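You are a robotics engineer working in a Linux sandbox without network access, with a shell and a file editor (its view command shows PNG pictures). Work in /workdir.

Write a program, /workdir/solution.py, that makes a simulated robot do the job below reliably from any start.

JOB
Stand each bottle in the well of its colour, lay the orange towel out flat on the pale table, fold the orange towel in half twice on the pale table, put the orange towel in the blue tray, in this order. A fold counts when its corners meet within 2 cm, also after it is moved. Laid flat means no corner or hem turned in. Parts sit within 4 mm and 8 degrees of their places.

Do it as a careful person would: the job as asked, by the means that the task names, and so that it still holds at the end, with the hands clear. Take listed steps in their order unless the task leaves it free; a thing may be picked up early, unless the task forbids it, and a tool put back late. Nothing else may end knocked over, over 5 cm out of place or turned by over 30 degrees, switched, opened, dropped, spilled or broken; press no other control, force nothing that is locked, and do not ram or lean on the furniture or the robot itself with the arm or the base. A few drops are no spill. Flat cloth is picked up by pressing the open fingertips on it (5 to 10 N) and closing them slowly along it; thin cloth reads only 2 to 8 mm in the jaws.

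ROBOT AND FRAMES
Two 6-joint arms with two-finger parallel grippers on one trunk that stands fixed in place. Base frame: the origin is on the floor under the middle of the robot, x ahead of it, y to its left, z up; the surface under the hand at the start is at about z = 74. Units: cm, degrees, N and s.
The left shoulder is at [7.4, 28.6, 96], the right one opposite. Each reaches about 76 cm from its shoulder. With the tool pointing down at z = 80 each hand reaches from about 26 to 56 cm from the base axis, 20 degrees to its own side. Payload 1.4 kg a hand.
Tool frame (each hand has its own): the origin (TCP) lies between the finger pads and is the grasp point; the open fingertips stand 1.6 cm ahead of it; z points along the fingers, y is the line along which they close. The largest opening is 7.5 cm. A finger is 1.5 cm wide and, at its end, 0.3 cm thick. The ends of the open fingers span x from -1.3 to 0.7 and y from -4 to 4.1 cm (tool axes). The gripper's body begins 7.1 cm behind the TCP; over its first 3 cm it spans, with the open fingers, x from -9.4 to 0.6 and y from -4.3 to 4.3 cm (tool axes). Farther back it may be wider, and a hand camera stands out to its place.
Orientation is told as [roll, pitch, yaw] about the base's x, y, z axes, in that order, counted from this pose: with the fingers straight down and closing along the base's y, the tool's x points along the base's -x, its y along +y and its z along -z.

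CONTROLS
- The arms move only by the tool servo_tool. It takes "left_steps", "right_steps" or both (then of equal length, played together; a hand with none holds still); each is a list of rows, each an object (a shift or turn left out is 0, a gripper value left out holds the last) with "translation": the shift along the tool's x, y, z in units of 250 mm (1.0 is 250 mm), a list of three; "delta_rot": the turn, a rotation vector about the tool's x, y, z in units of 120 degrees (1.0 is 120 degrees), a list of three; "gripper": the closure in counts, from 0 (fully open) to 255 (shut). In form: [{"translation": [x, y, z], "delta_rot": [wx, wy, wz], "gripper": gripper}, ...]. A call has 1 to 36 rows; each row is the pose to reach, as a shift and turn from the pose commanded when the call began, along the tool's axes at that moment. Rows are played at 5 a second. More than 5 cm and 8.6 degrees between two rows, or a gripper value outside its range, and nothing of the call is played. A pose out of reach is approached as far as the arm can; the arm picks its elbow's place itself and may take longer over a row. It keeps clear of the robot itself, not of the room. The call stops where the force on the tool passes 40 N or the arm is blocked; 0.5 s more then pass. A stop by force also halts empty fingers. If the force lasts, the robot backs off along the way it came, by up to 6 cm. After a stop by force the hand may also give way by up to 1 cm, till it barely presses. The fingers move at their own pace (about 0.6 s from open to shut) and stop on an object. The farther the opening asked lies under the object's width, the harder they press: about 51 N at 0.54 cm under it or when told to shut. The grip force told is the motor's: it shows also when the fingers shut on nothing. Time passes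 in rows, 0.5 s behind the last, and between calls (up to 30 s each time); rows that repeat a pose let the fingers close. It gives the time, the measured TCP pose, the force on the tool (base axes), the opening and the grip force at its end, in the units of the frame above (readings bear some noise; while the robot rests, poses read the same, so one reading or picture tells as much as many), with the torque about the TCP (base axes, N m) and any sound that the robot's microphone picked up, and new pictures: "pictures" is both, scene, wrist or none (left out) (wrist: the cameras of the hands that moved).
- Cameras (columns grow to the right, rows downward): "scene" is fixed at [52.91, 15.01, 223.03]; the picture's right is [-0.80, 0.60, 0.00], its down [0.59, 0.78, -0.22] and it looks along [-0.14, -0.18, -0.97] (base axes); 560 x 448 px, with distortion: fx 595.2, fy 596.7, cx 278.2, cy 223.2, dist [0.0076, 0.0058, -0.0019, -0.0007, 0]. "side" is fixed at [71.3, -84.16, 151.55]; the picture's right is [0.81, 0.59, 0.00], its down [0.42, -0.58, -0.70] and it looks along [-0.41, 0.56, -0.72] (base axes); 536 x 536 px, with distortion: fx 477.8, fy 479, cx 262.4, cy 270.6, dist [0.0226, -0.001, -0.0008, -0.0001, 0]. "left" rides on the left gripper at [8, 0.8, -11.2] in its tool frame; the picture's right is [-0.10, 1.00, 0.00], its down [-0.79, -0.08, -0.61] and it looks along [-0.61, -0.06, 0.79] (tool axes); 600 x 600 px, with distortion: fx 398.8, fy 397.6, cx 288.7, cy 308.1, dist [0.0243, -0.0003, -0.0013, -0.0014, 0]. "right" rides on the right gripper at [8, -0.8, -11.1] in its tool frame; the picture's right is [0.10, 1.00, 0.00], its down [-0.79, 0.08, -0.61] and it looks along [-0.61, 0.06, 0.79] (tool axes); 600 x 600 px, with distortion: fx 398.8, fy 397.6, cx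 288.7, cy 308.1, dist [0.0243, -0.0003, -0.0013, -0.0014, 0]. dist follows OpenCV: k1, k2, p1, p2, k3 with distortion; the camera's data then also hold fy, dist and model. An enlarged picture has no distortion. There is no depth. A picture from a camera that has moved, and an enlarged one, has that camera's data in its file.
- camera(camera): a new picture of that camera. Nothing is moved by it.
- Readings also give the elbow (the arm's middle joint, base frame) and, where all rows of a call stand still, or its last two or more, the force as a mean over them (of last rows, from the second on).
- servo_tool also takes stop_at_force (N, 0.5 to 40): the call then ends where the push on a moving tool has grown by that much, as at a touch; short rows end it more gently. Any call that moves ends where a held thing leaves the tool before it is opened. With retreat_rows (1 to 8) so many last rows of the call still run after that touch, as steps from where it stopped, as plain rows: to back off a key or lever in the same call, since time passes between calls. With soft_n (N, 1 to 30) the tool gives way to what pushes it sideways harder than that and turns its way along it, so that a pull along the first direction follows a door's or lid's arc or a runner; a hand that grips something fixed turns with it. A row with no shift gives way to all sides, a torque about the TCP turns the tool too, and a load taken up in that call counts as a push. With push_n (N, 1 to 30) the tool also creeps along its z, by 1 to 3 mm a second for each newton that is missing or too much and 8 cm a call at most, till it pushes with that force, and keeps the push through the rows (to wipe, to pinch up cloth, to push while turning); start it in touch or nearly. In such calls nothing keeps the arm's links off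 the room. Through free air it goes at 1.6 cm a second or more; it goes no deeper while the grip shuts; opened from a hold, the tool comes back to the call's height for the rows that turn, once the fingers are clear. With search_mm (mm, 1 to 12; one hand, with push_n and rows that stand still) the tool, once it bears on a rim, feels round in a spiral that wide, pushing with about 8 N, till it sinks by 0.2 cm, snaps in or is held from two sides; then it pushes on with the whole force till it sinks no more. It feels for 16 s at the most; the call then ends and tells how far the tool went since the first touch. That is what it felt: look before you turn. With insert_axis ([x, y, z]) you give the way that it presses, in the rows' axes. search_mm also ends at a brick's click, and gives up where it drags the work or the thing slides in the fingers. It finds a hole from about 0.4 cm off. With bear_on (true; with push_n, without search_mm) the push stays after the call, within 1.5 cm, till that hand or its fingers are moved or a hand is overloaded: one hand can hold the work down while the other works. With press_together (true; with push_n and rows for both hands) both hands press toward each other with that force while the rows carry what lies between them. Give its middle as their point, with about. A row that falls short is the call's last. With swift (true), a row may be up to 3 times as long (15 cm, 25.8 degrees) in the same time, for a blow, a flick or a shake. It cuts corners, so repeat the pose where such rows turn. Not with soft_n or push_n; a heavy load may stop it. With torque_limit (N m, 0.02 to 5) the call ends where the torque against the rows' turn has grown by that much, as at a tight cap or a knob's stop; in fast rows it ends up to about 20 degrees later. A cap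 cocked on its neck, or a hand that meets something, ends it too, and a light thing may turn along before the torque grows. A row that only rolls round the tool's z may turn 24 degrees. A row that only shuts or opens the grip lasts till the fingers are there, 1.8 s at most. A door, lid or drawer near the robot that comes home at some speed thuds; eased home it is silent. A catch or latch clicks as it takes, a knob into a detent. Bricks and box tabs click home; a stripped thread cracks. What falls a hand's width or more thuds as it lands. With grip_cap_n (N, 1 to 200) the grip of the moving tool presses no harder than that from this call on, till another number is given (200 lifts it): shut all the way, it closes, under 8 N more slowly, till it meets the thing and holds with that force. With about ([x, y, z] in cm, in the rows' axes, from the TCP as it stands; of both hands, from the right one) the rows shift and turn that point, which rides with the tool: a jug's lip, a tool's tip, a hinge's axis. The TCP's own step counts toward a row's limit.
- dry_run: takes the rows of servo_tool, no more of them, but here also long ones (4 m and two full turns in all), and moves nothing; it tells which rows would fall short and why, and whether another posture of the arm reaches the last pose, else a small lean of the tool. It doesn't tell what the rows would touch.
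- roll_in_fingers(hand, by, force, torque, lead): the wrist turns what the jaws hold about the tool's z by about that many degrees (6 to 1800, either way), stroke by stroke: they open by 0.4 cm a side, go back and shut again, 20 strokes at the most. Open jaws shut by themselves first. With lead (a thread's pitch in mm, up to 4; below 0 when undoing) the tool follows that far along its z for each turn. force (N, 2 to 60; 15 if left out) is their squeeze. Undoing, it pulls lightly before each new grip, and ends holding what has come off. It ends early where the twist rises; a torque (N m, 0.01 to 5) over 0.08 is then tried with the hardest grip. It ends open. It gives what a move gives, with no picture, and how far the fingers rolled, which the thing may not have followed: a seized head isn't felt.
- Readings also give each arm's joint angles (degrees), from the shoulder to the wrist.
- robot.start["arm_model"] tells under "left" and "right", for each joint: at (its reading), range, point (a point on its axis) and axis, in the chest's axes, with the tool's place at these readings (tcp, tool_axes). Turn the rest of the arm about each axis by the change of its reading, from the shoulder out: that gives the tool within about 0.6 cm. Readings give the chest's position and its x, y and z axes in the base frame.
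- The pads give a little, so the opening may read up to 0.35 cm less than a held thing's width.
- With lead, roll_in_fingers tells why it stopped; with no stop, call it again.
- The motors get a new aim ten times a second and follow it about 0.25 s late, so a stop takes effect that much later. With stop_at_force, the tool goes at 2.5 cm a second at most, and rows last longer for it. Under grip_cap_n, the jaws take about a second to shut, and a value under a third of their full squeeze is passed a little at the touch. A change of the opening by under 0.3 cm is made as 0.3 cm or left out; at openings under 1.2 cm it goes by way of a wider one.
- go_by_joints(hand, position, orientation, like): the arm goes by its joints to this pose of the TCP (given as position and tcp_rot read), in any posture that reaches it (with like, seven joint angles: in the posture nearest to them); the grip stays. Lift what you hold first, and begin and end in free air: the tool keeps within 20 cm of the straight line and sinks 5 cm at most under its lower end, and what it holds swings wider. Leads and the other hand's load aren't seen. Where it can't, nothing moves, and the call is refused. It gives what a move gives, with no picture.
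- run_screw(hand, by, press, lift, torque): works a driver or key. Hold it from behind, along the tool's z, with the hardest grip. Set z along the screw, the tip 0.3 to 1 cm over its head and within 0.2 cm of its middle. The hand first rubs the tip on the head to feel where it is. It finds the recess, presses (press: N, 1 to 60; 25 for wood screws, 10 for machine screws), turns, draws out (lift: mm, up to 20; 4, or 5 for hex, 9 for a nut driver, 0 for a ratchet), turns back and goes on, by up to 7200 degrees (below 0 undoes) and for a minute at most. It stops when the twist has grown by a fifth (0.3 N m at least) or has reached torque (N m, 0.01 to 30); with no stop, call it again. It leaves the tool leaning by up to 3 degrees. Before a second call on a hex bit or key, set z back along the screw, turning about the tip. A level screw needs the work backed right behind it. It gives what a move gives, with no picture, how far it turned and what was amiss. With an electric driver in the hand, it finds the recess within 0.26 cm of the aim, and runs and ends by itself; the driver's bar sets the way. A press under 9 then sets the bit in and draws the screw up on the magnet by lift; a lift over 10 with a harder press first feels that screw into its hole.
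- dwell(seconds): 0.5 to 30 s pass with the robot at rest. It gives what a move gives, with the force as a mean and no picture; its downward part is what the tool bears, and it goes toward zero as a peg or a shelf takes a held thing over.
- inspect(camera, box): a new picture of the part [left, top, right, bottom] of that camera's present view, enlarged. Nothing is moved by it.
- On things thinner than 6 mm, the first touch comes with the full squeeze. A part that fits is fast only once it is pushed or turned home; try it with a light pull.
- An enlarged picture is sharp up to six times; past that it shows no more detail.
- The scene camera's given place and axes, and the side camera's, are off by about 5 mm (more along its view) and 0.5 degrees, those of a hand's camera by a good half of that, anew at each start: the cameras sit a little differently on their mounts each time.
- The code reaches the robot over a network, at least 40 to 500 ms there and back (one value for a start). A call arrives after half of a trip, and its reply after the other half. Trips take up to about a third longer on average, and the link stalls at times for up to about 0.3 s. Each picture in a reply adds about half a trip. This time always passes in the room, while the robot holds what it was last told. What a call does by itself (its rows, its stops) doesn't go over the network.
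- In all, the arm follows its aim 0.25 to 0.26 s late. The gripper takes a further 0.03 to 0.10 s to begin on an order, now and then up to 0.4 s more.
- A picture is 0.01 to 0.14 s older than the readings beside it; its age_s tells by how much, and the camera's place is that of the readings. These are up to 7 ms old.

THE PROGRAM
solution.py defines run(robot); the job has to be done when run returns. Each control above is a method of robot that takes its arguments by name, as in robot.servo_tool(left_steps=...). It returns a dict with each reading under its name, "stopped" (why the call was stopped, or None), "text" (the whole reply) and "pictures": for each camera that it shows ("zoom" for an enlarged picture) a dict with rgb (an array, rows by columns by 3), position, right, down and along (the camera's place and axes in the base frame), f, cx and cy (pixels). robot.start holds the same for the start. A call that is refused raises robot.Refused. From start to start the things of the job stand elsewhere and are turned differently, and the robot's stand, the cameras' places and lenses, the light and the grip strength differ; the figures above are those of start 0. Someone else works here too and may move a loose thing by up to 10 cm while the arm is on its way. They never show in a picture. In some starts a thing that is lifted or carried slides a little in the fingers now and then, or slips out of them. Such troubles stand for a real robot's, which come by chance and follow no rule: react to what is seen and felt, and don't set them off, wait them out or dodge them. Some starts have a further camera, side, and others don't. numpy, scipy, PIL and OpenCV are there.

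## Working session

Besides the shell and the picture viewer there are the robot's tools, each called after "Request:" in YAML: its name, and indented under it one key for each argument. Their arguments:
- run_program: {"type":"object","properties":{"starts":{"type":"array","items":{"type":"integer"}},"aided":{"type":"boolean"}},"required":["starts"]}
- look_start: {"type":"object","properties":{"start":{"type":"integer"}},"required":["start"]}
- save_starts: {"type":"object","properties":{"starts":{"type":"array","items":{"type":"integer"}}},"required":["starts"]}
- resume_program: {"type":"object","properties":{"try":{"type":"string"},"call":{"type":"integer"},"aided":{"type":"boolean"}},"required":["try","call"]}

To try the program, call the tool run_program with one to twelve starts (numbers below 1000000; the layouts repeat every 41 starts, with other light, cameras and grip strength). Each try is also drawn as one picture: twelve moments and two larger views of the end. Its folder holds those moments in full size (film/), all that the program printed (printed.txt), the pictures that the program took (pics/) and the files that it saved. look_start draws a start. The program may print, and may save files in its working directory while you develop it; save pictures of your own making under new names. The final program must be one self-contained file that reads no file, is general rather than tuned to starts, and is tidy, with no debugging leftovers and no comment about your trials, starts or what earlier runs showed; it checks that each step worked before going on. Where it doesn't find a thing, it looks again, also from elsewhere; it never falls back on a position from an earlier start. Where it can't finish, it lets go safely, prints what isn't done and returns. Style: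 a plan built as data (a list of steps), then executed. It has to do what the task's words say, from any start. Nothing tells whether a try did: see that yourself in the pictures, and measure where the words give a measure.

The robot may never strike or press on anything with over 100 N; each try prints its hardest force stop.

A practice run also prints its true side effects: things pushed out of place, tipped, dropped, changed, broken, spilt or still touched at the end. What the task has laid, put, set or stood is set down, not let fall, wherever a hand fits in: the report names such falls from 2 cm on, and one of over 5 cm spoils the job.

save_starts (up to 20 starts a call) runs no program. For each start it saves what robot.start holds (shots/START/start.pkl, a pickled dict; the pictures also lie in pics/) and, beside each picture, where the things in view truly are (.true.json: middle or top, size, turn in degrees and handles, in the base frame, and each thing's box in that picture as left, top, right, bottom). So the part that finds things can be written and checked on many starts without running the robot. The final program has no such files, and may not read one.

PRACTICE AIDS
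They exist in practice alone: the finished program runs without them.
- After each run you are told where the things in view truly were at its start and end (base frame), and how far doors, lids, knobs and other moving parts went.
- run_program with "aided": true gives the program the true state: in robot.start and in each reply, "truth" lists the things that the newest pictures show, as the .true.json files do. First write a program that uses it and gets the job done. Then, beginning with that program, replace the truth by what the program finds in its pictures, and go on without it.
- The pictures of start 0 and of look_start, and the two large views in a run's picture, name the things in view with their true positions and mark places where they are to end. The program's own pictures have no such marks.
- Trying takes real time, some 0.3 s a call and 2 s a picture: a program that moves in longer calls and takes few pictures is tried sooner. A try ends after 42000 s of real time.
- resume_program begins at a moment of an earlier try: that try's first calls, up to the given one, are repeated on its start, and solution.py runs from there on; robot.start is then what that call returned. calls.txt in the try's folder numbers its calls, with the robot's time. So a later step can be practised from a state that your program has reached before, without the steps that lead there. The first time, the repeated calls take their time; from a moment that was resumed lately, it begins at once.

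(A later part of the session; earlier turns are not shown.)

```bash
cd /workdir && cat dev/g.py && python3 dev/g.py 066 | cut -c1-220 | tail -70
```

```text
#!/usr/bin/env python3
# g.py RUNPREFIX: true corners, relative to the lowest, in the frame of the towel's own sides (a = out over the hems, b = out over the fold-2 open side)
import sys,os,glob;sys.path.insert(0,'/workdir/dev');os.chdir('/tmp')
from v import *
from sol import *
def row(t):
    c=np.array(t['own_corners']);o=np.array(t['corners']);m=np.array(t['centre'])
    if not 0.2<t['lies_open']<0.6: return
    e=np.roll(o,-1,0)-o;e[:,2]=0
    ang=np.degrees(np.angle(np.sum(np.exp(4j*np.radians(bearing(e))))))/4
    dirs=heading(ang+90*np.arange(4));mid=c.mean(0)-m;mid[2]=0
    a=dirs[(dirs@mid).argmax()];b=np.cross(UP,a)
    f=lambda p,q:'(%5.1f %5.1f z%4.1f)'%((p-q)@a,(p-q)@b,p[2]-q[2])
    if t['lies_open']>0.4:
        P=sorted([sorted([c[0],c[3]],key=lambda p:p[2]),sorted([c[1],c[2]],key=lambda p:p[2])],key=lambda p:-p[0]@b)
        return 'half L '+f(P[0][1],P[0][0])+' R '+f(P[1][1],P[1][0])
    k=c[:,2].argmin();order=[k,3-k,(3-k)^1,k^1]
    d=lambda i,j:norm((c[order[i]]-c[order[j]])[:2])
    return 'quart '+' '.join(f(c[i],c[k]) for i in order[1:])+'  pairs 12 %.1f 34 %.1f 23 %.1f 14 %.1f | 13 %.1f 24 %.1f'%(d(0,1),d(2,3),d(1,2),d(0,3),d(0,2),d(1,3))
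for d in sorted(glob.glob('/workdir/runs/'+sys.argv[1]+'*')):
    r=os.path.basename(d);print(r);last=None
    if not os.path.exists(d+'/views.pkl'): continue
    for v in views(r):
        t=v.truth.get('orange towel')
        if t and v.name=='scene' and min(v.openings.values())>3:
            s=row(t)
            if s and s!=last: print('  ',v.n,s)
            last=s
   121 half L (  0.4   0.3 z 0.8) R ( -0.8  -0.6 z 0.1)
   130 half L (  0.4   0.3 z 0.9) R (  0.6   0.5 z 0.3)
   154 quart (  0.3   0.4 z 0.6) (  0.2   0.4 z 1.6) ( -0.3  -1.3 z 2.0)  pairs 12 0.5 34 1.8 23 0.1 14 1.3 | 13 0.4 24 1.8
   197 quart (  1.0   0.0 z 0.4) (  1.7  -0.2 z 1.4) (  1.6  -2.8 z 1.7)  pairs 12 1.0 34 2.5 23 0.7 14 3.2 | 13 1.7 24 2.8
066_start11
   3 quart (  0.3  20.4 z 0.0) ( 12.3   2.6 z 2.0) ( 12.5   1.2 z 0.0)  pairs 12 20.4 34 1.5 23 21.4 14 12.6 | 13 12.6 24 22.8
   122 half L (  0.4   0.5 z 0.7) R (  0.9   0.7 z 0.0)
   131 half L (  0.4   0.4 z 0.7) R ( -0.7  -0.7 z 0.1)
   155 quart (  0.2   0.5 z 0.6) ( -0.4   0.4 z 1.9) ( -0.8  -0.8 z 2.2)  pairs 12 0.5 34 1.3 23 0.6 14 1.1 | 13 0.6 24 1.6
   196 quart (  0.2   0.4 z 0.6) (  0.1   0.3 z 1.9) ( -0.0  -1.6 z 1.8)  pairs 12 0.4 34 1.9 23 0.1 14 1.6 | 13 0.3 24 2.0
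066_start13
   3 quart (-10.6  21.3 z 0.2) ( 13.4  14.4 z 1.3) ( 10.2   6.7 z 0.0)  pairs 12 23.7 34 8.3 23 24.9 14 12.2 | 13 19.7 24 25.3
   131 half L (  0.4  -0.1 z 0.7) R (  1.0  -0.0 z 0.4)
   140 half L (  0.4  -0.2 z 0.6) R (  0.7  -0.0 z 0.4)
   156 half L (  0.3  -0.1 z 0.6) R ( -1.8  -0.3 z 0.1)
   176 half L (  0.3  -0.2 z 0.6) R ( -1.7  -0.3 z 0.1)
   192 half L (  0.4  -0.1 z 0.6) R (  1.8   0.1 z 0.0)
   208 half L (  0.4  -0.2 z 0.7) R (  0.8  -0.2 z 0.6)
   232 quart (  0.4  -0.2 z 0.5) (  0.3   0.7 z 2.1) ( -0.5  -4.7 z 1.8)  pairs 12 0.4 34 5.5 23 0.9 14 4.7 | 13 0.8 24 4.6
066_start14
   3 quart ( -3.9  21.8 z 0.1) ( 17.1  10.0 z 2.8) ( 12.2   2.7 z 0.0)  pairs 12 22.1 34 8.8 23 24.0 14 12.5 | 13 19.7 24 24.9
   93 quart (  6.4   0.2 z 0.1) ( 25.4   9.2 z 0.1) ( -0.3  -7.3 z 0.6)  pairs 12 6.4 34 30.5 23 21.0 14 7.3 | 13 27.0 24 10.1
   162 quart (-21.1  -3.0 z 0.0) (-17.1  -2.3 z 3.5) (  7.3 -17.6 z 0.0)  pairs 12 21.4 34 28.8 23 4.1 14 19.0 | 13 17.3 24 32.0
066_start16
   3 quart (-10.0  20.2 z 0.1) ( 13.2  12.9 z 0.0) ( 10.2   5.9 z 0.0)  pairs 12 22.6 34 7.7 23 24.3 14 11.8 | 13 18.5 24 24.7
   61 quart (  8.2  -4.2 z 0.0) ( 28.8   4.7 z 3.3) (  1.1  15.7 z 0.0)  pairs 12 9.2 34 29.8 23 22.4 14 15.7 | 13 29.2 24 21.1
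   177 half L (  0.3   0.6 z 0.7) R (  0.7   0.5 z 0.2)
   186 half L (  0.3   0.7 z 0.8) R (  0.6   0.5 z 0.4)
   210 quart (  0.2   0.6 z 0.6) ( -0.3   0.8 z 1.9) ( -0.3  -0.6 z 2.3)  pairs 12 0.6 34 1.4 23 0.5 14 0.7 | 13 0.9 24 1.3
066_start2
   3 quart (-10.0  22.1 z 0.2) ( 12.3  13.3 z 2.2) (  9.5   6.8 z 0.0)  pairs 12 24.2 34 7.1 23 24.0 14 11.6 | 13 18.1 24 24.8
   133 half L (  0.4   0.6 z 0.6) R (  0.6   0.6 z 0.1)
   142 half L (  0.4   0.4 z 0.6) R (  0.5   0.4 z 0.7)
   156 half L (  0.3   0.5 z 0.6) R (  0.6   0.2 z 0.5)
   180 quart (  0.3   0.5 z 0.6) ( -0.1   0.8 z 2.0) ( -1.4  -0.9 z 2.3)  pairs 12 0.6 34 2.1 23 0.5 14 1.7 | 13 0.8 24 2.2
   221 quart ( -3.5  -0.1 z 0.1) (  0.9  -3.8 z 2.1) (  1.4  -1.5 z 1.3)  pairs 12 3.5 34 2.3 23 5.8 14 2.0 | 13 3.9 24 5.1
066_start3
   3 quart ( 11.4  20.5 z 0.2) ( 18.5  -2.6 z 0.0) ( 11.3  -3.4 z 0.0)  pairs 12 23.4 34 7.3 23 24.1 14 11.8 | 13 18.7 24 23.9
   177 half L (  0.8  -0.3 z 1.5) R (  0.7   0.0 z 0.8)
   186 half L (  0.7  -0.4 z 1.5) R (  0.7   0.1 z 0.8)
   210 quart (  0.7  -0.2 z 1.3) (  0.1   0.3 z 1.6) ( -0.4  -1.8 z 2.2)  pairs 12 0.8 34 2.2 23 0.8 14 1.8 | 13 0.3 24 2.0
   251 quart (  2.8   0.0 z 0.6) (  2.7   0.3 z 1.3) (  3.1  -3.0 z 1.9)  pairs 12 2.8 34 3.3 23 0.3 14 4.3 | 13 2.7 24 3.0
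066_start4
   3 quart ( 12.9  19.0 z 0.2) ( 18.0  -4.9 z 1.2) ( 11.3  -4.7 z 0.0)  pairs 12 23.0 34 6.6 23 24.4 14 12.3 | 13 18.6 24 23.7
   74 half L (-12.9   0.1 z 1.7) R (-30.6  -3.2 z 1.2)
   173 half L ( -0.5   0.4 z 0.4) R (  0.8   0.4 z 0.7)
   182 half L ( -0.4   0.3 z 0.5) R (  0.8   0.5 z 0.6)
   206 quart ( -0.4   0.3 z 0.5) (  0.0   0.0 z 2.0) ( -0.1  -2.1 z 2.6)  pairs 12 0.5 34 2.1 23 0.5 14 2.1 | 13 0.0 24 2.4
   247 quart (  0.6   0.1 z 0.5) (  2.1  -0.5 z 1.2) (  2.7  -3.2 z 2.2)  pairs 12 0.6 34 2.7 23 1.6 14 4.2 | 13 2.2 24 3.9
066_start5
   3 quart (-10.0  20.4 z 0.1) ( 14.0  12.3 z 0.0) ( 10.4   5.9 z 0.0)  pairs 12 22.7 34 7.3 23 25.4 14 11.9 | 13 18.6 24 25.0
   132 half L (  0.6   0.6 z 0.5) R (  1.0   0.8 z 0.3)
   141 half L (  0.7   0.5 z 0.5) R (  0.9   0.8 z 0.3)
   165 quart (  0.6   0.5 z 0.5) ( -0.3   1.8 z 2.2) ( -1.4  -0.3 z 2.2)  pairs 12 0.8 34 2.4 23 1.6 14 1.5 | 13 1.8 24 2.2
   207 quart (  3.7  -0.5 z 0.0) (  3.8  -0.2 z 1.6) (  3.3  -2.8 z 1.8)  pairs 12 3.7 34 2.6 23 0.3 14 4.3 | 13 3.8 24 2.3
   216 quart (  3.7  -0.6 z 0.0) (  3.9  -0.2 z 1.6) (  3.3  -2.8 z 1.8)  pairs 12 3.7 34 2.6 23 0.4 14 4.3 | 13 3.9 24 2.2
066_start8
   3 quart ( -7.1  20.2 z 0.1) ( 13.3  12.2 z 4.8) ( 11.1   2.6 z 0.0)  pairs 12 21.4 34 9.8 23 21.9 14 11.4 | 13 18.1 24 25.2
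   154 half L (  0.6   0.1 z 0.5) R (  0.4   0.1 z 0.5)
   163 half L (  0.6  -0.0 z 0.5) R (  0.1   0.1 z 0.6)
   187 quart (  0.5   0.1 z 0.6) (  0.6   0.4 z 2.2) (  0.5  -1.4 z 2.0)  pairs 12 0.5 34 1.8 23 0.3 14 1.5 | 13 0.7 24 1.5
   231 quart (  0.9  -0.0 z 0.6) (  1.2   0.1 z 2.0) (  1.6  -2.6 z 1.8)  pairs 12 0.9 34 2.7 23 0.4 14 3.0 | 13 1.3 24 2.6
   240 quart (  0.8  -0.1 z 0.6) (  1.2   0.1 z 2.0) (  1.5  -2.6 z 1.8)  pairs 12 0.8 34 2.7 23 0.4 14 3.1 | 13 1.2 24 2.6
066_start9
   3 quart ( -2.4  21.0 z 0.0) ( 17.0   9.6 z 2.9) ( 12.0   2.5 z 0.0)  pairs 12 21.2 34 8.6 23 22.5 14 12.3 | 13 19.5 24 23.5
   59 quart ( 20.1   6.8 z 2.7) ( -0.4  -8.7 z 3.7) ( -3.8   4.3 z 0.0)  pairs 12 21.2 34 13.5 23 25.7 14 5.7 | 13 8.7 24 24.0
   152 half L (  0.7   0.2 z 0.9) R (  0.5   0.3 z 0.4)
   161 half L (  0.6   0.2 z 0.9) R (  0.5   0.2 z 0.4)
   185 quart (  0.6   0.2 z 0.6) (  0.2   0.6 z 1.6) ( -0.3  -1.5 z 3.3)  pairs 12 0.6 34 2.2 23 0.6 14 1.5 | 13 0.6 24 1.9
   227 quart (  1.9   0.1 z 0.3) (  1.9   0.2 z 1.3) (  2.4  -3.5 z 2.2)  pairs 12 1.9 34 3.7 23 0.1 14 4.3 | 13 1.9 24 3.6
```

```bash
cd /workdir && cat src/p2_reach.py && cat dev/w1.py && cat dev/w.sh
```

```text
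# ---------------------------------------------------------------- reaching past things

Box = namedtuple("Box", "pose half rounding")


def ball(centre, radius):
    return Box(Pose(centre, np.eye(3)), np.zeros(3), radius)


def box_distance(box, points):
    over = np.abs(local(box.pose, points)) - box.half
    return norm(np.maximum(over, 0)) + np.minimum(over.max(-1), 0) - box.rounding


# The plate that bears the arms, the mast between them, and the unseen corner behind the left one.
OWN_BODY = [Box(frame([0, 0, 82.5], 0), np.array([16.7, 60, 3.7]), 0),
            Box(frame([-6, 0, 125], 0), np.array([4, 3, 40]), 2),
            Box(frame([-20, 46, 120], 0), np.array([20, 6, 30]), 0)]
ARM_RADIUS = 4.6
# Distance from the fingertip, and the finger's breadth and thickness there.
FINGER_SHAPE = [(0.15, 1.5, 0.3), (1, 1.9, 0.45), (2, 2.4, 0.7), (3, 3.5, 1), (4, 4.8, 1.4),
                (5.5, 7, 2.2)]
# Balls (x, y, z, radius) for the gripper's body, its motor, the wrist and the camera.
HAND_BULK = ([(x, y, -7.4, 1.5) for x in (-0.8, -4.4, -8) for y in (-3.1, 0, 3.1)]
             + [(-4.4, 0, -11.5, 3.3), (*WRIST, 3.5), (4, 0, -11.5, 1.5), (8.9, 0, -12.3, 2.3)])
# A few large balls for the room that the hands leave each other.
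HAND_ROOM = [(0, 0, -1, 3.5), (-4.8, 0, -7.5, 8.3), (*WRIST, 4), (8.9, 0, -12.3, 4.2)]


def hand_balls(opening=None):
    """Balls that stand for a hand; without an opening, for shut fingers and only coarsely."""
    if opening is None:
        return [(0, 0, 0.6, 1), (-1, 0, -3, 2.2)] + HAND_BULK
    return [(0.7 - thick / 2 - share * (broad - thick), side * (opening + thick) / 2,
             FINGERTIP[2] - back, thick / 2) for back, broad, thick in FINGER_SHAPE
            for share in (0, 0.5, 1) for side in (-1, 1)] + HAND_BULK


def arm_balls(hand, poses, balls):
    """Centres and radii of a hand's balls in these poses, and of seven more for the forearm."""
    balls = np.array(balls, float)
    elbow, end, motor, _ = skeleton(hand, inverse(hand, poses))
    centres = poses.p[..., None, :] + balls[:, :3] @ np.swapaxes(poses.R, -1, -2)
    return (np.concatenate([centres, motor[..., None, :], np.linspace(end, elbow, 6, axis=-2)], -2),
            np.r_[balls[:, 3], [3.8] * 7])


def clearance(hand, poses, obstacles, opening=None, other=None):
    """For each pose, the least gap to the table, the obstacles, the robot and the other hand."""
    centres, radii = arm_balls(hand, poses, hand_balls(opening))
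    gaps = [box_distance(box, centres) - radii for box in OWN_BODY + obstacles]
    gaps.append((centres[..., 2] - TABLE_Z - radii)[..., -7 - len(HAND_BULK):])
    near = centres[..., :-7, :] - shoulder(hand)
    for link in (centres[..., -1:, :] - shoulder(hand), -10 * UP):
        share = np.clip((near * link).sum(-1) / (link * link).sum(-1), 0, 1)
        gaps.append(norm(near - share[..., None] * link) - ARM_RADIUS - radii[:-7])
    if other is not None:
        centres, radii = arm_balls(hand, poses, HAND_ROOM)
        others, sizes = arm_balls(opposite(hand), other, HAND_ROOM)
        gaps.append((norm(centres[..., None, :] - others) - sizes).min(-1) - radii)
    return np.min([gap.min(-1) for gap in gaps], axis=0)


def opposite(hand):
    return "right" if hand == "left" else "left"


def tightness(gap):
    return np.where(gap > 0.15, 5 * np.clip(1 - gap / 2.5, 0, 1) ** 2, np.inf)


def awkwardness(rig, hand, poses, obstacles, opening=None, other=None):
    """A cost for each pose that rises near obstacles and the joints' ends, to infinity."""
    slack = rig.arms[hand].slack(poses)
    cost = np.where(slack > 1.5, 4 * np.clip(1 - slack / 14, 0, 1) ** 2, np.inf)
    fit = np.isfinite(cost)
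    if fit.any():
        cost[fit] += tightness(clearance(hand, chosen(poses, fit), obstacles, opening, other))
    return cost


def swing(hand, a, b, count):
    """Waypoints from pose a to pose b, with all joints turning evenly."""
    return [forward(hand, q)
            for q in np.linspace(inverse(hand, a), inverse(hand, b), count + 1)[1:]]


def route(rig, hand, goal, obstacles):
    """Six waypoints that take a raised hand to a raised goal, clear of the obstacles."""
    arm = rig.arms[hand]
    straight = arm.between(arm.aim, goal, np.arange(1, 7) / 6)
    ends = inverse(hand, stacked([arm.aim, goal]))
    ways = [swing(hand, arm.aim, goal, 6), [chosen(straight, k) for k in range(6)]]
    for facing in (-20 * HANDS[hand], ends[:, 0].mean()):
        ahead = forward(hand, [facing, 12, 96, 62, 0, ends[:, 5].mean()])
        ways.append(swing(hand, arm.aim, ahead, 3) + swing(hand, ahead, goal, 3))

    def risk(way):
        poses = stacked([pose for a, b in zip([arm.aim] + way, way) for pose in swing(hand, a, b, 2)])
        room = np.minimum(clearance(hand, poses, obstacles, arm.opening),
                          3 + poses.p[:, 2] - min(arm.aim.p[2], goal.p[2], TRAVEL_Z + 3))
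        return round(np.sum(np.maximum(1.5 - room, 0) ** 3))

    return min(ways, key=risk)


def approach(rig, goals, obstacles, **options):
    """Take raised hands to raised goals: together, or else one after the other, or else back again."""
    def ways(hands):
        return {hand: route(rig, hand, goals[hand], obstacles) for hand in hands}

    def astray(hand):
        return norm(rig.arms[hand].pose.p - goals[hand].p) > 2

    starts = {hand: rig.arms[hand].aim for hand in goals}
    stopped = rig.move(ways(goals), **options)
    if stopped == OUT_OF_REACH:
        for hand in (*goals, *goals):
            stopped = rig.move(ways([hand]), **options)
    for hand in filter(astray, goals):
        stopped = stopped or rig.move({hand: [goals[hand]]}, **options)
    if stopped or any(map(astray, goals)):
        for hand, start in starts.items():
            rig.move({hand: route(rig, hand, start, obstacles)})
        raise Trouble(stopped or "the arms are in each other's way")


def descend(rig, hand, goal, tolerance):
    """Ease a hand straight down to its goal."""
    above = rig.arms[hand].pose.p[2] - goal.p[2]
    if above > 2:
        rig.go(hand, *(shifted(goal, z * UP) for z in (0.6 * above, 1.2, 0)))
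    rig.settle(hand, goal, tolerance)


def raise_hands(rig, obstacles, hands=tuple(HANDS)):
    """Draw low hands up to the height at which they pass over everything."""
    ways = {}
    for hand in hands:
        arm = rig.arms[hand]
        rise = TRAVEL_Z - placed(arm.aim, FINGERTIP)[2]
        if rise > 1:
            shift = at_height(combinations((-6, -3, 0, 3, 6), (-6, -3, 0, 3, 6)).T, rise)
            turns = np.tile(arm.aim.R, (len(shift), 1, 1))
            cost = norm(shift[:, :2]) + sum(np.minimum(awkwardness(
                rig, hand, Pose(arm.aim.p + share * shift, turns), obstacles, arm.opening), 30)
                for share in (0.3, 0.6, 1))
            ways[hand] = [shifted(arm.aim, shift[cost.argmin()])]
    if ways and rig.move(ways):
        for hand, way in ways.items():
            rig.move({hand: way})


# Joint angles that hold an arm over the robot's own plate, or folded back behind it.
RESTING = {
    "left": [(-60, -3, 103, 70, 0, 0), (-85, -3, 103, 70, 0, 0), (-6, -55, 135, -60, 0, 0)],
    "right": [(-50, -3, 103, 70, 0, 0), (-90, -3, 103, 70, 0, 0), (-115, -3, 103, 70, 0, 0)],
}


def make_way(rig, hand, obstacles):
    """Rest a raised hand on its own side, unless it is there already."""
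    if HANDS[hand] * rig.arms[hand].pose.p[1] < 25:
        rest = max(RESTING[hand], key=lambda q: -abs(q[0] - 40 * HANDS[hand]))
        approach(rig, {hand: forward(hand, rest)}, obstacles)


def hidden_by(hand, pose, eye, points):
    """Which points an arm in this pose hides from the eye."""
    centres, radii = arm_balls(hand, pose, hand_balls())
    centres = np.vstack([centres, np.linspace(centres[-1], shoulder(hand), 6)]) - eye
    widths = np.arcsin(np.minimum((np.r_[radii, [ARM_RADIUS] * 6] + 1.5) / norm(centres), 1))
    return (unit(points - eye) @ unit(centres).T > np.cos(widths)).any(-1)


def behind_arms(rig, points):
    return np.any([hidden_by(hand, arm.pose, rig.scene.pose.p, points)
                   for hand, arm in rig.arms.items()], axis=0)


def clear_view(rig, points, obstacles, hands=tuple(HANDS)):
    """Rest those arms that hide any of these points from the scene camera; they must be raised."""
    ways = {}
    for hand in hands:
        now = inverse(hand, rig.arms[hand].aim)
        best = min([now] + RESTING[hand], key=lambda q: 1e-4 * np.abs(now - q).max()
                   + hidden_by(hand, forward(hand, q), rig.scene.pose.p, points).mean())
        if best is not now:
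            ways[hand] = route(rig, hand, forward(hand, best), obstacles)
    if ways:
        rig.travel(ways)


# offline: towel motions with ideal perception
import sys,time,os; sys.path.insert(0,'/workdir/dev');os.chdir('/tmp')
from b1 import *
from v import views
def sheet(pose,l,w):
    r=placed(pose,rectangle(l,w));P=np.vstack([np.linspace(a,b,int(norm(a-b)*4),endpoint=False) for a,b in zip(r,np.roll(r,-1,0))]);return Outline(P,np.ones(len(P),bool))
v=[v for v in views('006_start7') if v.n==26][0];heap=find_towel(v,lambda P:P[:,0]<0)
S={}
sol.VERBOSE=os.environ.get("V")
sol.survey_towel=lambda rig,room,h=0:(raise_hands(rig,room.obstacles()),clear_view(rig,WORK_AREA.points(),room.obstacles()))
sol.confirm_towel=lambda *a:0;sol.survey_tray=lambda *a:0
sol.find_far_edge=lambda o,near,w:Pose(placed(near,[44 if w==TOWEL_WIDTH else 39 if near.R[0,0]<0 else 30,0,0]),near.R)
sol.find_crease=lambda *a:np.zeros(2);sol.find_towel=lambda *a:room.towel
_carry=sol.carry
def carry2(rig,st,ob,*a,**k):
    if 'stop_at_force' in k:
        t,f=st[0];m=(t['left'].p+t['right'].p)/2;sp=next(S['spans']);st=[({h:Pose(m+unit(p.p-m)*sp/2,p.R) for h,p in t.items()},f)]
    _carry(rig,st,ob,*a,**k)
sol.carry=carry2
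_sl=sol.slide_towel
def sl(rig,room,now,t,p,h):
    _sl(rig,room,now,t,p,h);room.towel=sheet(Pose(placed(lane,[16.3,0,0]),lane.R),44.8,29.3)
sol.slide_towel=sl
_catch=sol.catch_lowest
def catch2(*a): _catch(*a);S['L'].pop(0)
sol.catch_lowest=catch2
Rig.hand_view=lambda r,h:r.arms[h].camera_pose(r.arms[h].read,r.arms[h].errors)
sol.sight_lowest=lambda cam:(cam.p,unit(max((a.tip for a in rig.arms.values()),key=lambda p:p[2])-S['L'][0]*UP+(3+s%4)*heading(s*77)-cam.p))
_ex=sol.exchange_corner
def ex(rig,room,lane,yaws,hand): S['side']=HANDS[hand];r=_ex(rig,room,lane,yaws,hand);S['side']=0;return r
sol.exchange_corner=ex
_tr=sol.trail_corner
def tr(rig,room,lane,hand): S['trail']=HANDS[hand];r=_tr(rig,room,lane,hand);S['trail']=0;return r
sol.trail_corner=tr
_dbg=sol.dbg
def dbg2(*a):
    _dbg(*a)
    if a[0]=='MISHAP': out.append(str(a[1]))
sol.dbg=dbg2
Rig.look=lambda s,p:None
sol.PICS=False
for s in map(int,sys.argv[1:]) if sys.argv[1:] else range(30):
    room=true_room(s);room.bottles={c:room.over_well(c,-WELL_DEPTH) for c in COLOURS};F=Fake(s);rig=Rig(F)
    room.tray=frame(room.tray.p,(bearing(room.tray.R[:,0])+90)%180-90);out=[];t0=time.time()
    def do(n,f):
        if os.environ.get('ONLY') and n not in os.environ['ONLY'].split(','): return
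        try: sol.survey_towel(rig,room);f()
        except Trouble as e: out.append((n,str(e)))
    by=0 if spare_room(room)>3.6 else next((by for by in (3, 4.5, 6, 7.5, 9) if spare_room(room, by) > 4.3), 10)
    if by: do('push',lambda:push_tray(rig,room,by));room.tray=shifted(room.tray,-by*room.tray.R[:,1])
    gap,lane=plan_lane(room.obstacles())
    room.towel=heap._replace(points=heap.points-heap.points.mean(0)+at_height(common.truth(s)['orange towel']['centre'],74))
    def diamond(p,f): return sheet(frame(placed(lane,p)+7*heading(bearing(lane.R[:,0])+f),bearing(lane.R[:,0])+f+45),10,10)
    sol.find_towel=lambda *a:diamond([31+s%3,6*S['trail'],0],140+s%5*20) if S.get('trail') else diamond([6+s%3*3,S['side']*(14-s%4*2),0],-45*S['side']) if S.get('side') else room.towel
    seq=iter([diamond([6+s%3*3,-14+s%4*2,0],45)]);S['spans']=iter([25]);S['L']=[50] if s%2 else [28+s%5*4,50,51]
    do('short',lambda:flatten_towel(rig,room))
    seq=iter([diamond([8,-12,0],45)]*2);S['spans']=iter([42,25]);S['L']=[30+s%5*3,44,50,49,50] if s%2 else [52,49]
    room.towel=sheet(frame(placed(lane,[36,-8,0]),30),20,20);room.laid=shake_out;do('far',lambda:flatten_towel(rig,room))
    room.laid=None;seq=iter([])
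    room.towel=sheet(Pose(placed(lane,[24,0,0]),lane.R),32,29.3)
    do('shake1',lambda:flatten_towel(rig,room))
    room.laid=shake_out;do('draw',lambda:flatten_towel(rig,room))
    room.towel=sheet(Pose(placed(lane,[20.2,0,0]),lane.R),44.8,29.8);do('fold1',lambda:halve_towel(rig,room))
    room.towel=sheet(Pose(placed(lane,[19,0,0]),lane.R),22.2,29.8);do('turn',lambda:turn_towel(rig,room))
    R=lane.R@turn('z',5)
    room.towel=sheet(Pose(placed(lane,[18.5,-0.5,0]),R),29.8,22.2);F.hold=0.8;do("fold2",lambda:quarter_towel(rig,room))
    room.towel=sheet(Pose(placed(lane,[21,0,0]),R),14.8,22.2);F.hold=1;room.packet_facing=0;do('put',lambda:put_in_tray(rig,room))
    if by: do('back',lambda:push_tray(rig,room,-by))
    print(s,by,'gap %.1f'%gap,lane.p[:2],bearing(lane.R[:,0]).round(),out,'%.0fs sim %.0fs cpu'%(F.t,time.time()-t0),flush=True)
#!/bin/bash
export OMP_NUM_THREADS=1 OPENBLAS_NUM_THREADS=1; cd /workdir
(python3 dev/w1.py $(seq 0 14) > /tmp/a.txt 2>&1 & python3 dev/w1.py $(seq 15 29) > /tmp/b.txt 2>&1; wait); cat /tmp/a.txt /tmp/b.txt | awk '/!!/{n++; if(n<=2)print; next}{if(n||$0!~/\[\]/)print;n=0}' | cut -c1-200
```

```bash
cd /workdir && rm -rf src_bak066 && cp -r src src_bak066 && cat dev/ed.py && cat dev/build.py && ls shots | head -40 | tr '\n' ' ' && sed -n 1,140p src/p1_base.py
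```

```text
import re
def sub(f,a,b):
    p='/workdir/src/'+f+'.py';s=open(p).read();assert s.count(a)==1,(f,a,s.count(a));open(p,'w').write(s.replace(a,b))
def fn(f,name,new):
    p='/workdir/src/'+f+'.py';s=open(p).read();m=re.search(r'^def %s\(.*?\n\n\n'%name,s,re.S|re.M);assert m,name
    open(p,'w').write(s[:m.start()]+(new.strip('\n')+'\n\n\n' if new else '')+s[m.end():])
import sys,glob,re
src=''.join(open(f).read() for f in sorted(glob.glob('/workdir/src/p[0-9]*.py')))
if sys.argv[1:]==['final']:
    src=''.join(l for l in src.splitlines(True) if not l.rstrip().endswith('#dbg')).rstrip()+'\n'
else:
    open('/workdir/dev/sol.py','w').write(src+'\nimport sys\ndef dbg(*a):\n    if VERBOSE: print(*a)\nVERBOSE=False\ndef dbg_img(*a): pass\ndef dbg_view(*a): pass\ndef dbg_move(*a): pass\nPICS=False\n_true_towel=tuple\ndbg_lowest=dbg_cap=dbg_hold=dbg_side=dbg_towel=dbg_move\ndef truth(n): return None\ndef save_cal(r): pass\nnp.set_printoptions(precision=2,suppress=True,linewidth=200)\n')
    src+=open('/workdir/src/dbg.py').read()
    for t in sys.argv[1:]: src+=open(f'/workdir/src/{t}.py').read()
compile(src,'solution.py','exec')
open('/workdir/solution.py','w').write(src);print(len(src.splitlines()),'lines')
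0 1 10 11 12 13 14 15 16 17 18 19 2 20 21 22 23 24 25 26 27 28 29 3 4 5 6 7 8 9 """Stand five bottles in their wells, then flatten, fold and put away a towel.

All lengths are in cm and all angles in degrees, in the robot's base frame.
The arms are first calibrated against the scene camera, using the grain of the table.
run() then builds the plan as a list of steps and carries it out, checking each step.
"""
import contextlib
import itertools
from collections import Counter, namedtuple
from functools import partial

import cv2
import numpy as np
from scipy.ndimage import gaussian_filter1d, minimum_filter1d
from scipy.optimize import least_squares, linear_sum_assignment
from scipy.spatial.transform import Rotation

TABLE_Z = 74.0
UP = np.array([0.0, 0.0, 1.0])
HANDS = {"left": 1, "right": -1}
FINGERS_DOWN = np.diag([-1.0, 1.0, -1.0])
FULL_OPENING = 7.5
FINGERTIP = np.array([-0.1, 0.0, 1.6])
WRIST = np.array([-4.4, 0.0, -16.63])
UPPER_ARM, FOREARM, FOREARM_BEND, WRIST_LINK = 26.4, 25.224, 13.76, 7.4
JOINT_RANGE = np.array([[-140, 140], [-88, 118], [20, 175], [-88, 88], [-88, 88], [-118, 118]])
# The wrist follows only while it is bent by no more than this beyond the elbow.
WRIST_OVER_ELBOW = 39.0
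TRAVEL_Z = 88.0

Pose = namedtuple("Pose", "p R")


class Trouble(Exception):
    """An attempt did not go as planned."""


# ---------------------------------------------------------------- geometry

def turn(axes, degrees):
    return Rotation.from_euler(axes, degrees, degrees=True).as_matrix()


def turn_by(vector):
    turns = Rotation.from_rotvec(np.reshape(vector, (-1, 3)), degrees=True)
    return turns.as_matrix().reshape(*np.shape(vector), 3)


def turn_vector(matrix):
    return Rotation.from_matrix(matrix).as_rotvec(degrees=True)


def norm(v):
    return np.linalg.norm(v, axis=-1)


def unit(v):
    return np.asarray(v, float) / np.maximum(norm(v), 1e-9)[..., None]


def heading(degrees):
    a = np.radians(degrees)
    return np.stack([np.cos(a), np.sin(a), 0 * a], -1)


def bearing(v):
    return np.degrees(np.arctan2(v[..., 1], v[..., 0]))


def wrapped(degrees):
    return (degrees + 180) % 360 - 180


def at_height(p, z):
    p = np.asarray(p, float)
    return np.stack([p[..., 0], p[..., 1], 0 * p[..., 0] + z], -1)


def attitude(yaw, lean=0.0, side=0.0):
    """Axes of a tool turned by yaw, whose fingers lean toward yaw and to the left of that."""
    yaw, lean, side = np.broadcast_arrays(yaw, lean, side)
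    return (turn_by(yaw[..., None] * UP) @ turn_by(np.stack([side, -lean, 0 * yaw], -1))
            @ FINGERS_DOWN)


def yaw_of(R):
    M = R @ FINGERS_DOWN
    return np.degrees(np.arctan2(M[..., 1, 0] - M[..., 0, 1], M[..., 0, 0] + M[..., 1, 1]))


def combinations(*values):
    return np.array(list(itertools.product(*values)), float).T


def tip_pose(tip, R):
    return Pose(np.asarray(tip, float) - R @ FINGERTIP, R)


def frame(origin, facing):
    return Pose(np.asarray(origin, float), turn("z", facing))


def shifted(pose, by):
    return Pose(pose.p + by, pose.R)


def placed(pose, points):
    return pose.p + np.asarray(points, float) @ pose.R.T


def chosen(poses, index):
    return Pose(poses.p[index], poses.R[index])


def stacked(poses):
    return Pose(*map(np.array, zip(*poses)))


def local(pose, points):
    return (points - pose.p) @ pose.R


def circle(radius, z=0.0, count=24):
    return radius * heading(np.arange(count) * 360 / count) + z * UP


def rectangle(length, width):
    return np.array([[1, 1, 0], [-1, 1, 0], [-1, -1, 0], [1, -1, 0]]) * [length / 2, width / 2, 0]


# ---------------------------------------------------------------- arm model

def shoulder(hand):
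    return np.array([6.0, 30.0 * HANDS[hand], 96.0])


def skeleton(hand, q):
    """The elbow, the forearm's end, the wrist's motor and the tool's pose at joint angles q."""
    pitch = q[..., 1] + q[..., 2] + q[..., 3] - 180
    out = heading(q[..., 0])
```

```bash
cd /workdir && sed -n 255,516p src/p1_base.py
```

```text
        qa, qb = inverse(self.hand, a), inverse(self.hand, b)
        swung = forward(self.hand, qa + t * (qb - qa))
        least = min(0.2, joint_slack(qa), joint_slack(qb)) - 0.1
        for way in (straight, Pose(line, swung.R)):
            if joint_slack(inverse(self.hand, way)).min() >= least:
                return way
        return swung


# ---------------------------------------------------------------- pictures

class Grid:
    """A level raster: its rows run along x and its columns along y."""

    def __init__(self, low, high, step):
        self.low, self.step = np.array(low[:2], float), step
        self.shape = tuple(np.ceil((np.array(high[:2]) - self.low) / step).astype(int))

    @classmethod
    def around(cls, centre, radius, step):
        return cls(np.asarray(centre) - radius, np.asarray(centre) + radius, step)

    def point(self, cells, z=TABLE_Z):
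        return at_height(self.low + self.step * np.asarray(cells, float), z)

    def points(self, z=TABLE_Z):
        return self.point(np.moveaxis(np.indices(self.shape), 0, -1), z)

    def corners(self, z=TABLE_Z):
        return self.point(np.array([[0, 0], [0, 1], [1, 1], [1, 0]]) * self.shape, z)

    def pixel(self, points):
        return ((np.asarray(points)[..., :2] - self.low) / self.step)[..., ::-1]


class View:
    """A picture freed of distortion, with the pose of its camera."""

    def __init__(self, rgb, K, pose):
        self.rgb, self.K, self.pose = rgb, K, pose
        self.balance = np.ones(3)

    @classmethod
    def of(cls, picture):
        K = np.array([[picture["f"], 0, picture["cx"]],
                      [0, picture.get("fy", picture["f"]), picture["cy"]], [0, 0, 1]], float)
        rgb = np.ascontiguousarray(picture["rgb"], np.uint8)
        if picture.get("dist") is not None:
            rgb = cv2.undistort(rgb, K, np.array(picture["dist"], float))
        axes = np.array([picture[k] for k in ("right", "down", "along")], float).T
        return cls(rgb, K, Pose(np.array(picture["position"], float), axes))

    def pixel(self, points):
        seen = local(self.pose, np.asarray(points, float)) @ self.K.T
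        return seen[..., :2] / np.maximum(seen[..., 2:], 1e-3)

    def ray(self, pixels):
        return at_height(pixels, 1) @ np.linalg.inv(self.K).T @ self.pose.R.T

    def point(self, pixels, z):
        ray = self.ray(pixels)
        return self.pose.p + ray * (z - self.pose.p[2]) / np.minimum(ray[..., 2:], -1e-3)

    def table_points(self):
        return self.point(np.indices(self.rgb.shape[1::-1]).T, TABLE_Z)

    def shows(self, points, border=0):
        px = self.pixel(points)
        return np.all((px >= border) & (px < np.array(self.rgb.shape[1::-1]) - 1 - border), -1)

    def from_above(self, image, grid, z=TABLE_Z):
        """The image, as it falls on a grid at height z."""
        H = self.K @ self.pose.R.T @ np.c_[[0, grid.step, 0], [grid.step, 0, 0],
                                           grid.point([0, 0], z) - self.pose.p]
        flat = cv2.warpPerspective(image, H, grid.shape[::-1],
                                   flags=cv2.INTER_LINEAR | cv2.WARP_INVERSE_MAP)
        rows, columns = np.ogrid[:grid.shape[0], :grid.shape[1]]
        flat[H[2, 0] * columns + H[2, 1] * rows + H[2, 2] < 1] = 0
        return flat


def sample(image, pixels):
    pixels = np.asarray(pixels, np.float32)
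    flat = pixels.reshape(-1, pixels.shape[-2] if pixels.ndim > 1 else 1, 2)
    values = cv2.remap(np.asarray(image, np.float32), flat, None, cv2.INTER_LINEAR)
    return values.reshape(pixels.shape[:-1] + image.shape[2:])


def blurred(image, sigma):
    return cv2.GaussianBlur(np.asarray(image, np.float32), (0, 0), sigma)


def morph(mask, operation, radius):
    disc = cv2.getStructuringElement(cv2.MORPH_ELLIPSE, (2 * radius + 1,) * 2)
    return cv2.morphologyEx(mask.astype(np.uint8), operation, disc) > 0


def hull_mask(shape, pixels):
    mask = np.zeros(shape[:2], np.uint8)
    corners = np.round(np.clip(pixels, -9000, 9000)).astype(np.int32).reshape(-1, 2)
    return cv2.fillConvexPoly(mask, cv2.convexHull(corners), 1) > 0


def patches(mask, least=1):
    """The connected parts of a mask with at least so many pixels, the largest first."""
    count, labels, stats, _ = cv2.connectedComponentsWithStats(mask.astype(np.uint8))
    areas = stats[:, cv2.CC_STAT_AREA]
    return [labels == k for k in 1 + np.argsort(-areas[1:count])[:12] if areas[k] >= least]


# ---------------------------------------------------------------- the robot

OUT_OF_REACH = "out of reach"


class Rig:
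    """The robot's controls in terms of true poses and calibrated views."""

    def __init__(self, robot):
        self.robot = robot
        self.arms = {hand: Arm(hand, robot.start) for hand in HANDS}
        self.scene = View.of(robot.start["pictures"]["scene"])
        self.balance = {camera: np.ones(3) for camera in ("scene", *HANDS)}

    def call(self, control, **arguments):
        try:
            reply = getattr(self.robot, control)(**arguments)
        except self.robot.Refused as refusal:
            raise Trouble(f"{control} was refused: {refusal}") from None
        for arm in self.arms.values():
            if arm.hand + "_position" in reply:
                arm.take(reply)
        return reply

    def look(self, points):
        """An enlarged scene picture that takes in these points."""
        px = self.scene.pixel(points)
        size = np.array(self.scene.rgb.shape[1::-1])
        span = size * np.clip((np.ptp(px, axis=0) / size).max(), 1 / 6, 1)
        corner = np.clip((px.min(0) + px.max(0) - span) / 2, 0, size - span)
        if span[0] > 0.9 * size[0]:
            picture = self.call("camera", camera="scene")["pictures"]["scene"]
        else:
            box = [int(v) for v in (*corner, *(corner + span))]
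            picture = self.call("inspect", camera="scene", box=box)["pictures"]["zoom"]
        view = View.of(picture)
        view.pose, view.balance = self.scene.pose, self.balance["scene"]
        dbg_view(self, view, "scene")  #dbg
        return view

    def look_around(self, centre, radius):
        return self.look(centre + circle(radius))

    def hand_view(self, hand):
        view = View.of(self.call("camera", camera=hand)["pictures"][hand])
        arm = self.arms[hand]
        view.pose, view.balance = arm.camera_pose(arm.read, arm.errors), self.balance[hand]
        dbg_view(self, view, hand)  #dbg
        return view

    def commands(self, ways, speed):
        """For each hand, the poses to tell it row by row so that it passes its waypoints."""
        rows = {hand: [] for hand in ways}
        now = {hand: self.arms[hand].told for hand in ways}

        def told(hand, goal, count):
            arm = self.arms[hand]
            return arm.between(now[hand], arm.command(goal), np.linspace(0, 1, count + 1))

        def excess(leg):
            angles = norm(turn_vector(leg.R[:-1].transpose(0, 2, 1) @ leg.R[1:]))
            return max(norm(np.diff(leg.p, axis=0)).max() / min(speed / 5, 4.8), angles.max() / 8.3)

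        for goals in zip(*ways.values()):
            count = 12
            for attempt in range(6):
                legs = [told(hand, goal, count) for hand, goal in zip(ways, goals)]
                worst = max(map(excess, legs))
                if attempt and worst <= 1:
                    break
                count = max(1, int(np.ceil(count * worst)))
            for hand, leg in zip(ways, legs):
                rows[hand] += [Pose(p, R) for p, R in zip(leg.p[1:], leg.R[1:])]
                now[hand] = rows[hand][-1]
        return rows

    def steps(self, hand, poses, openings=None):
        origin = self.arms[hand].told
        steps = [{"translation": (local(origin, pose.p) / 25).tolist(),
                  "delta_rot": (turn_vector(origin.R.T @ pose.R) / 120).tolist()} for pose in poses]
        for step, opening in zip(steps, [] if openings is None else openings):
            step["gripper"] = int(round(255 * np.clip(1 - opening / FULL_OPENING, 0, 1)))
        return steps

    def move(self, ways, speed=23.0, opening=None, rest=0, loaded=False, **options):
        """Lead hands through their waypoints together; gives the reason if that was cut short.

        opening is one width for all rows, or a list of widths for the first rows.
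        loaded tells that the hands press or pull, and so may rest away from their aim.
        """
        rows = self.commands(ways, speed)
        count = max(len(next(iter(rows.values()))), np.size(opening)) + rest
        rows = {hand: poses + poses[-1:] * (count - len(poses)) for hand, poses in rows.items()}
        if opening is not None:
            opening = np.pad(np.atleast_1d(opening), (0, count), "edge")
        for first in range(0, count, 36):
            part = slice(first, first + 36)
            widths = None if opening is None else opening[part]
            steps = {hand + "_steps": self.steps(hand, rows[hand][part], widths) for hand in rows}
            reply = self.call("servo_tool", **steps, **options)
            stopped = OUT_OF_REACH if OUT_OF_REACH in reply["text"] else reply["stopped"]
            for hand in rows:
                arm, goal = self.arms[hand], rows[hand][part][-1]
                if norm(arm.read.p - goal.p) > 1.5 and not (stopped or loaded or options):
                    self.call("dwell", seconds=0.8)
                dbg_move(self, hand, goal, reply, options)  #dbg
                missed = (norm(arm.read.p - goal.p) > 0.45
                          or norm(turn_vector(goal.R.T @ arm.read.R)) > 1.5)
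                unturned = norm(turn_vector(goal.R.T @ arm.told.R)) < 1
                if stopped or "push_n" in options or missed and not loaded:
                    arm.told = Pose(arm.read.p, goal.R if options and unturned else arm.read.R)
                else:
                    arm.told = goal
            if stopped:
                return stopped
        return None

    def travel(self, ways, **options):
        """A move that has to run to its end."""
        stopped = self.move(ways, **options)
        if stopped:
            raise Trouble(stopped)

    def go(self, hand, *poses, **options):
        self.travel({hand: poses}, **options)

    def settle(self, hand, goal, tolerance):
        """Make up for what friction and sag leave between a hand and its goal, short of a touch."""
        arm = self.arms[hand]
        for _ in range(4):
            miss, twist = goal.p - arm.pose.p, turn_vector(goal.R @ arm.pose.R.T)
            there = norm(miss * [1, 1, 0.5]) < tolerance and norm(twist) < 12 * tolerance
            if there or miss[2] < -0.25 and arm.force[2] > 5:
                break
            self.go(hand, Pose(arm.aim.p + 0.8 * miss, turn_by(0.6 * twist) @ arm.aim.R))

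    def set_jaws(self, hands, opening, **options):
        return self.move({hand: [self.arms[hand].aim] for hand in hands}, opening=opening,
                         **options)

    def allows(self, hand, poses):
        """Whether the robot's own check finds these poses in reach, one after the other."""
        arm = self.arms[hand]
        steps = self.steps(hand, [arm.command(pose) for pose in poses])
        try:
            text = self.call("dry_run", **{hand + "_steps": steps})["text"]
        except Trouble:
            return False
        dbg("dry run", poses[-1].p, text)  #dbg
        return "fall short" not in text
```

```bash
cd /workdir && python3 - <<'E'
import sys,re;sys.path.insert(0,'/workdir/dev')
from ed import *
p='/workdir/src/p8_towel.py';s=open(p).read()
old=open('/workdir/src_bak060/p8_towel.py').read()
s=s[:s.index('def sloping(')]+old[old.index('def take_spine('):]
s=s.replace('''LEAN = (70, 70)
def laying_back(): return [(12, 4, [(39, 23, LEAN)]), (6, 0, [(37, 21.8, LEAN), (24, 15.3, LEAN)]),
               (12, 0, [(16, 7, 40), (10, 2, 25)])]
''','''LAYING_BACK = [(12, 4, [(39, 23, (85, 80))]), (6, 0, [(37, 21.8, (85, 80)), (24, 15.3, (85, 80))]),
               (12, 0, [(16, 7, 40), (10, 2, 25)])]
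TUNE = dict(peel=20, bite=2.0, high=9, tilt=10)
''').replace('laying_back()','LAYING_BACK')
open(p,'w').write(s)
sub('p8_towel','''    carry(rig, arc(held, (2, 6), (6, 8.5)), obstacles, 0.03, speed=12)
''','''    peel = TUNE["peel"]
    peeling = [(0.5 * peel - 3, 0.62 * peel), (peel - 3.5, peel), (0.5 * peel, 0.62 * peel)] if peel else []
    carry(rig, arc(held, (2, 6), *peeling, (6, 8.5)), obstacles, 0.03, speed=12)
''')
sub('p8_towel','[2.0, -0.5, 5.8]','[TUNE["bite"], -0.5, 5.8]')
sub('p8_towel','''    carry(rig, [towed(goal, *place) for place in ((21.3, 9, 10), (15, 9.5, 6), (9, 8.5, 6))],
          obstacles, speed=7)
''','''    high = TUNE["high"]
    carry(rig, [towed(goal, 21.3, high, 10)], obstacles, speed=7); dbg_side(rig, 18)  #dbg
    carry(rig, [towed(goal, 15, high + 0.5, 6)], obstacles, speed=7); dbg_side(rig, 18)  #dbg
    carry(rig, [towed(goal, 9, high - 0.5, 6)], obstacles, speed=7)
''')
E
cat > dev/mkvar.py <<'E'
#!/usr/bin/env python3
# mkvar.py 'python list of (starts, dict)' -> src/var.py
import sys,pickle
V={}
for starts,d in eval(sys.argv[1]):
    for s in starts:
        st=pickle.load(open(f'/workdir/shots/{s}/start.pkl','rb'))
        V.setdefault(tuple(round(float(v),1) for v in st['left_position']),{}).update(d)
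open('/workdir/src/var.py','w').write('''
VAR=%r
_run3=run
def run(robot):
    TUNE.update(min(VAR.items(),key=lambda kv:norm(np.array(kv[0])-robot.start['left_position']))[1]);dbg('VARIANT',TUNE)
    _run3(robot)
'''%V);print(len(V))
E
cat > src/tv.py <<'E'
PICS=True;CAP=270
def all_seated(room): return True
E
cat > src/pat.py <<'E'
_put=put_in_tray
def pat(rig,room,depth=None,width=None):
    c=fit_sheet(room.towel).corners
    k=int(np.argmax([edge_between(c[k-1],c[k]).R[:,0]@heading(-90) for k in range(4)]));edge=edge_between(c[k-1],c[k])
    half=norm(c[k-1]-c[k])/2;ob=room.obstacles(but=['tray'])
    spot=placed(edge,[0,half-2,1.0])
    if width: depth=local(room.tray,spot)[1]+11.7-width
    dbg('pat',depth,width,local(room.tray,spot))
    yaw,lean=combinations([0,180],range(-24,25,8))[...,None]
    ways=tip_pose(np.array([spot-1.8*edge.R[:,0],spot+(depth-0.35)*edge.R[:,0]]),attitude(yaw+bearing(edge.R[:,1])+np.zeros(2),lean,np.where(yaw==0,-8,8)))
    cost=(lean[:,0]/10)**2+awkwardness(rig,'right',ways,ob+[PLATE_BERTH],1).max(1)
    a,b=(chosen(ways,(cost.argmin(),k)) for k in (0,1))
    if np.isinf(cost.min()): raise Trouble('no pat')
    hover(rig,{'right':a},ob,0.0);descend(rig,'right',a,0.2)
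    d=b.p-a.p;aim=rig.arms['right'].aim
    rig.move({'right':[shifted(aim,d)]},speed=3);rig.hand_view('right');dbg('pushed',local(room.tray,rig.arms['right'].tip),*_true_towel())
    rig.move({'right':[shifted(aim,d-2*unit(d)),shifted(aim,d-2*unit(d)+4*UP)]},speed=6)
    survey_towel(rig,room,4*LAYER)
def put_in_tray(rig,room):
    _put(rig,room)
    rig.look_around(room.tray.p,18)
    try: pat(rig,room,2.2);pat(rig,room,width=14.6);pat(rig,room,width=13.6)
    except Trouble as t: dbg('TROUBLE pat',t)
E
python3 dev/mkvar.py '[([1,8,2,16],dict(peel=15)),([3,9,11,10],dict(peel=20)),([4,13,5,7],dict(peel=23)),([1,3,4,16],dict(bite=2.0,high=9)),([8,9,13,10],dict(bite=3.0,high=9)),([2,11,5,7],dict(bite=2.5,high=7.3))]' && python3 dev/build.py tv var pat && ONLY=fold2,put dev/w.sh
```

```text
12
2653 lines
  !! right [ 38.04 -18.95  75.85] [ -4.32  50.7  154.05 -75.54  36.89 -78.9 ] slack 12.5 clear -0.3
8 10 gap 3.9 [ 23.8 -18.5] 4.0 [] 58s sim 2s cpu
  !! right [ 36.75 -19.09  76.47] [ -6.3   51.38 155.89 -77.64  41.24 -79.67] slack 10.4 clear -0.3
  !! right [ 36.89 -19.07  76.26] [ -6.22  52.   155.37 -77.8   41.18 -79.74] slack 10.2 clear -0.5
9 0 gap 5.8 [ 23.  -17.5] 0.0 [] 60s sim 2s cpu
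  !! right [ 36.31 -18.14  77.09] [ -5.64  51.96 155.5  -78.5   44.6  -81.67] slack 9.5 clear -0.3
  !! right [ 36.45 -18.13  76.88] [ -5.57  52.57 154.98 -78.62  44.55 -81.73] slack 9.4 clear -0.5
18 0 gap 6.0 [ 23.  -16.5] 0.0 [] 69s sim 2s cpu
  !! right [ 36.31 -18.14  77.09] [ -5.64  51.96 155.5  -78.5   44.6  -81.67] slack 9.5 clear -0.3
  !! right [ 36.45 -18.13  76.88] [ -5.57  52.57 154.98 -78.62  44.55 -81.73] slack 9.4 clear -0.5
20 6 gap 4.9 [ 23.  -16.5] 0.0 [] 61s sim 2s cpu
  !! right [ 37.41 -22.05  76.47] [-12.28  50.81 155.55 -75.59  42.75 -77.94] slack 12.4 clear -0.3
  !! right [ 37.55 -22.04  76.26] [-12.18  51.44 155.04 -75.76  42.67 -78.03] slack 12.2 clear -0.5
23 0 gap 5.5 [ 23.8 -19.5] -4.0 [] 56s sim 1s cpu
  !! right [ 36.75 -20.6   76.46] [-10.08  50.3  155.27 -73.66  44.09 -76.28] slack 14.3 clear -0.3
  !! right [ 36.89 -20.58  76.25] [ -9.97  50.94 154.77 -73.86  44.01 -76.38] slack 14.1 clear -0.5
24 4.5 gap 4.7 [ 23. -19.] 0.0 [] 63s sim 2s cpu
```

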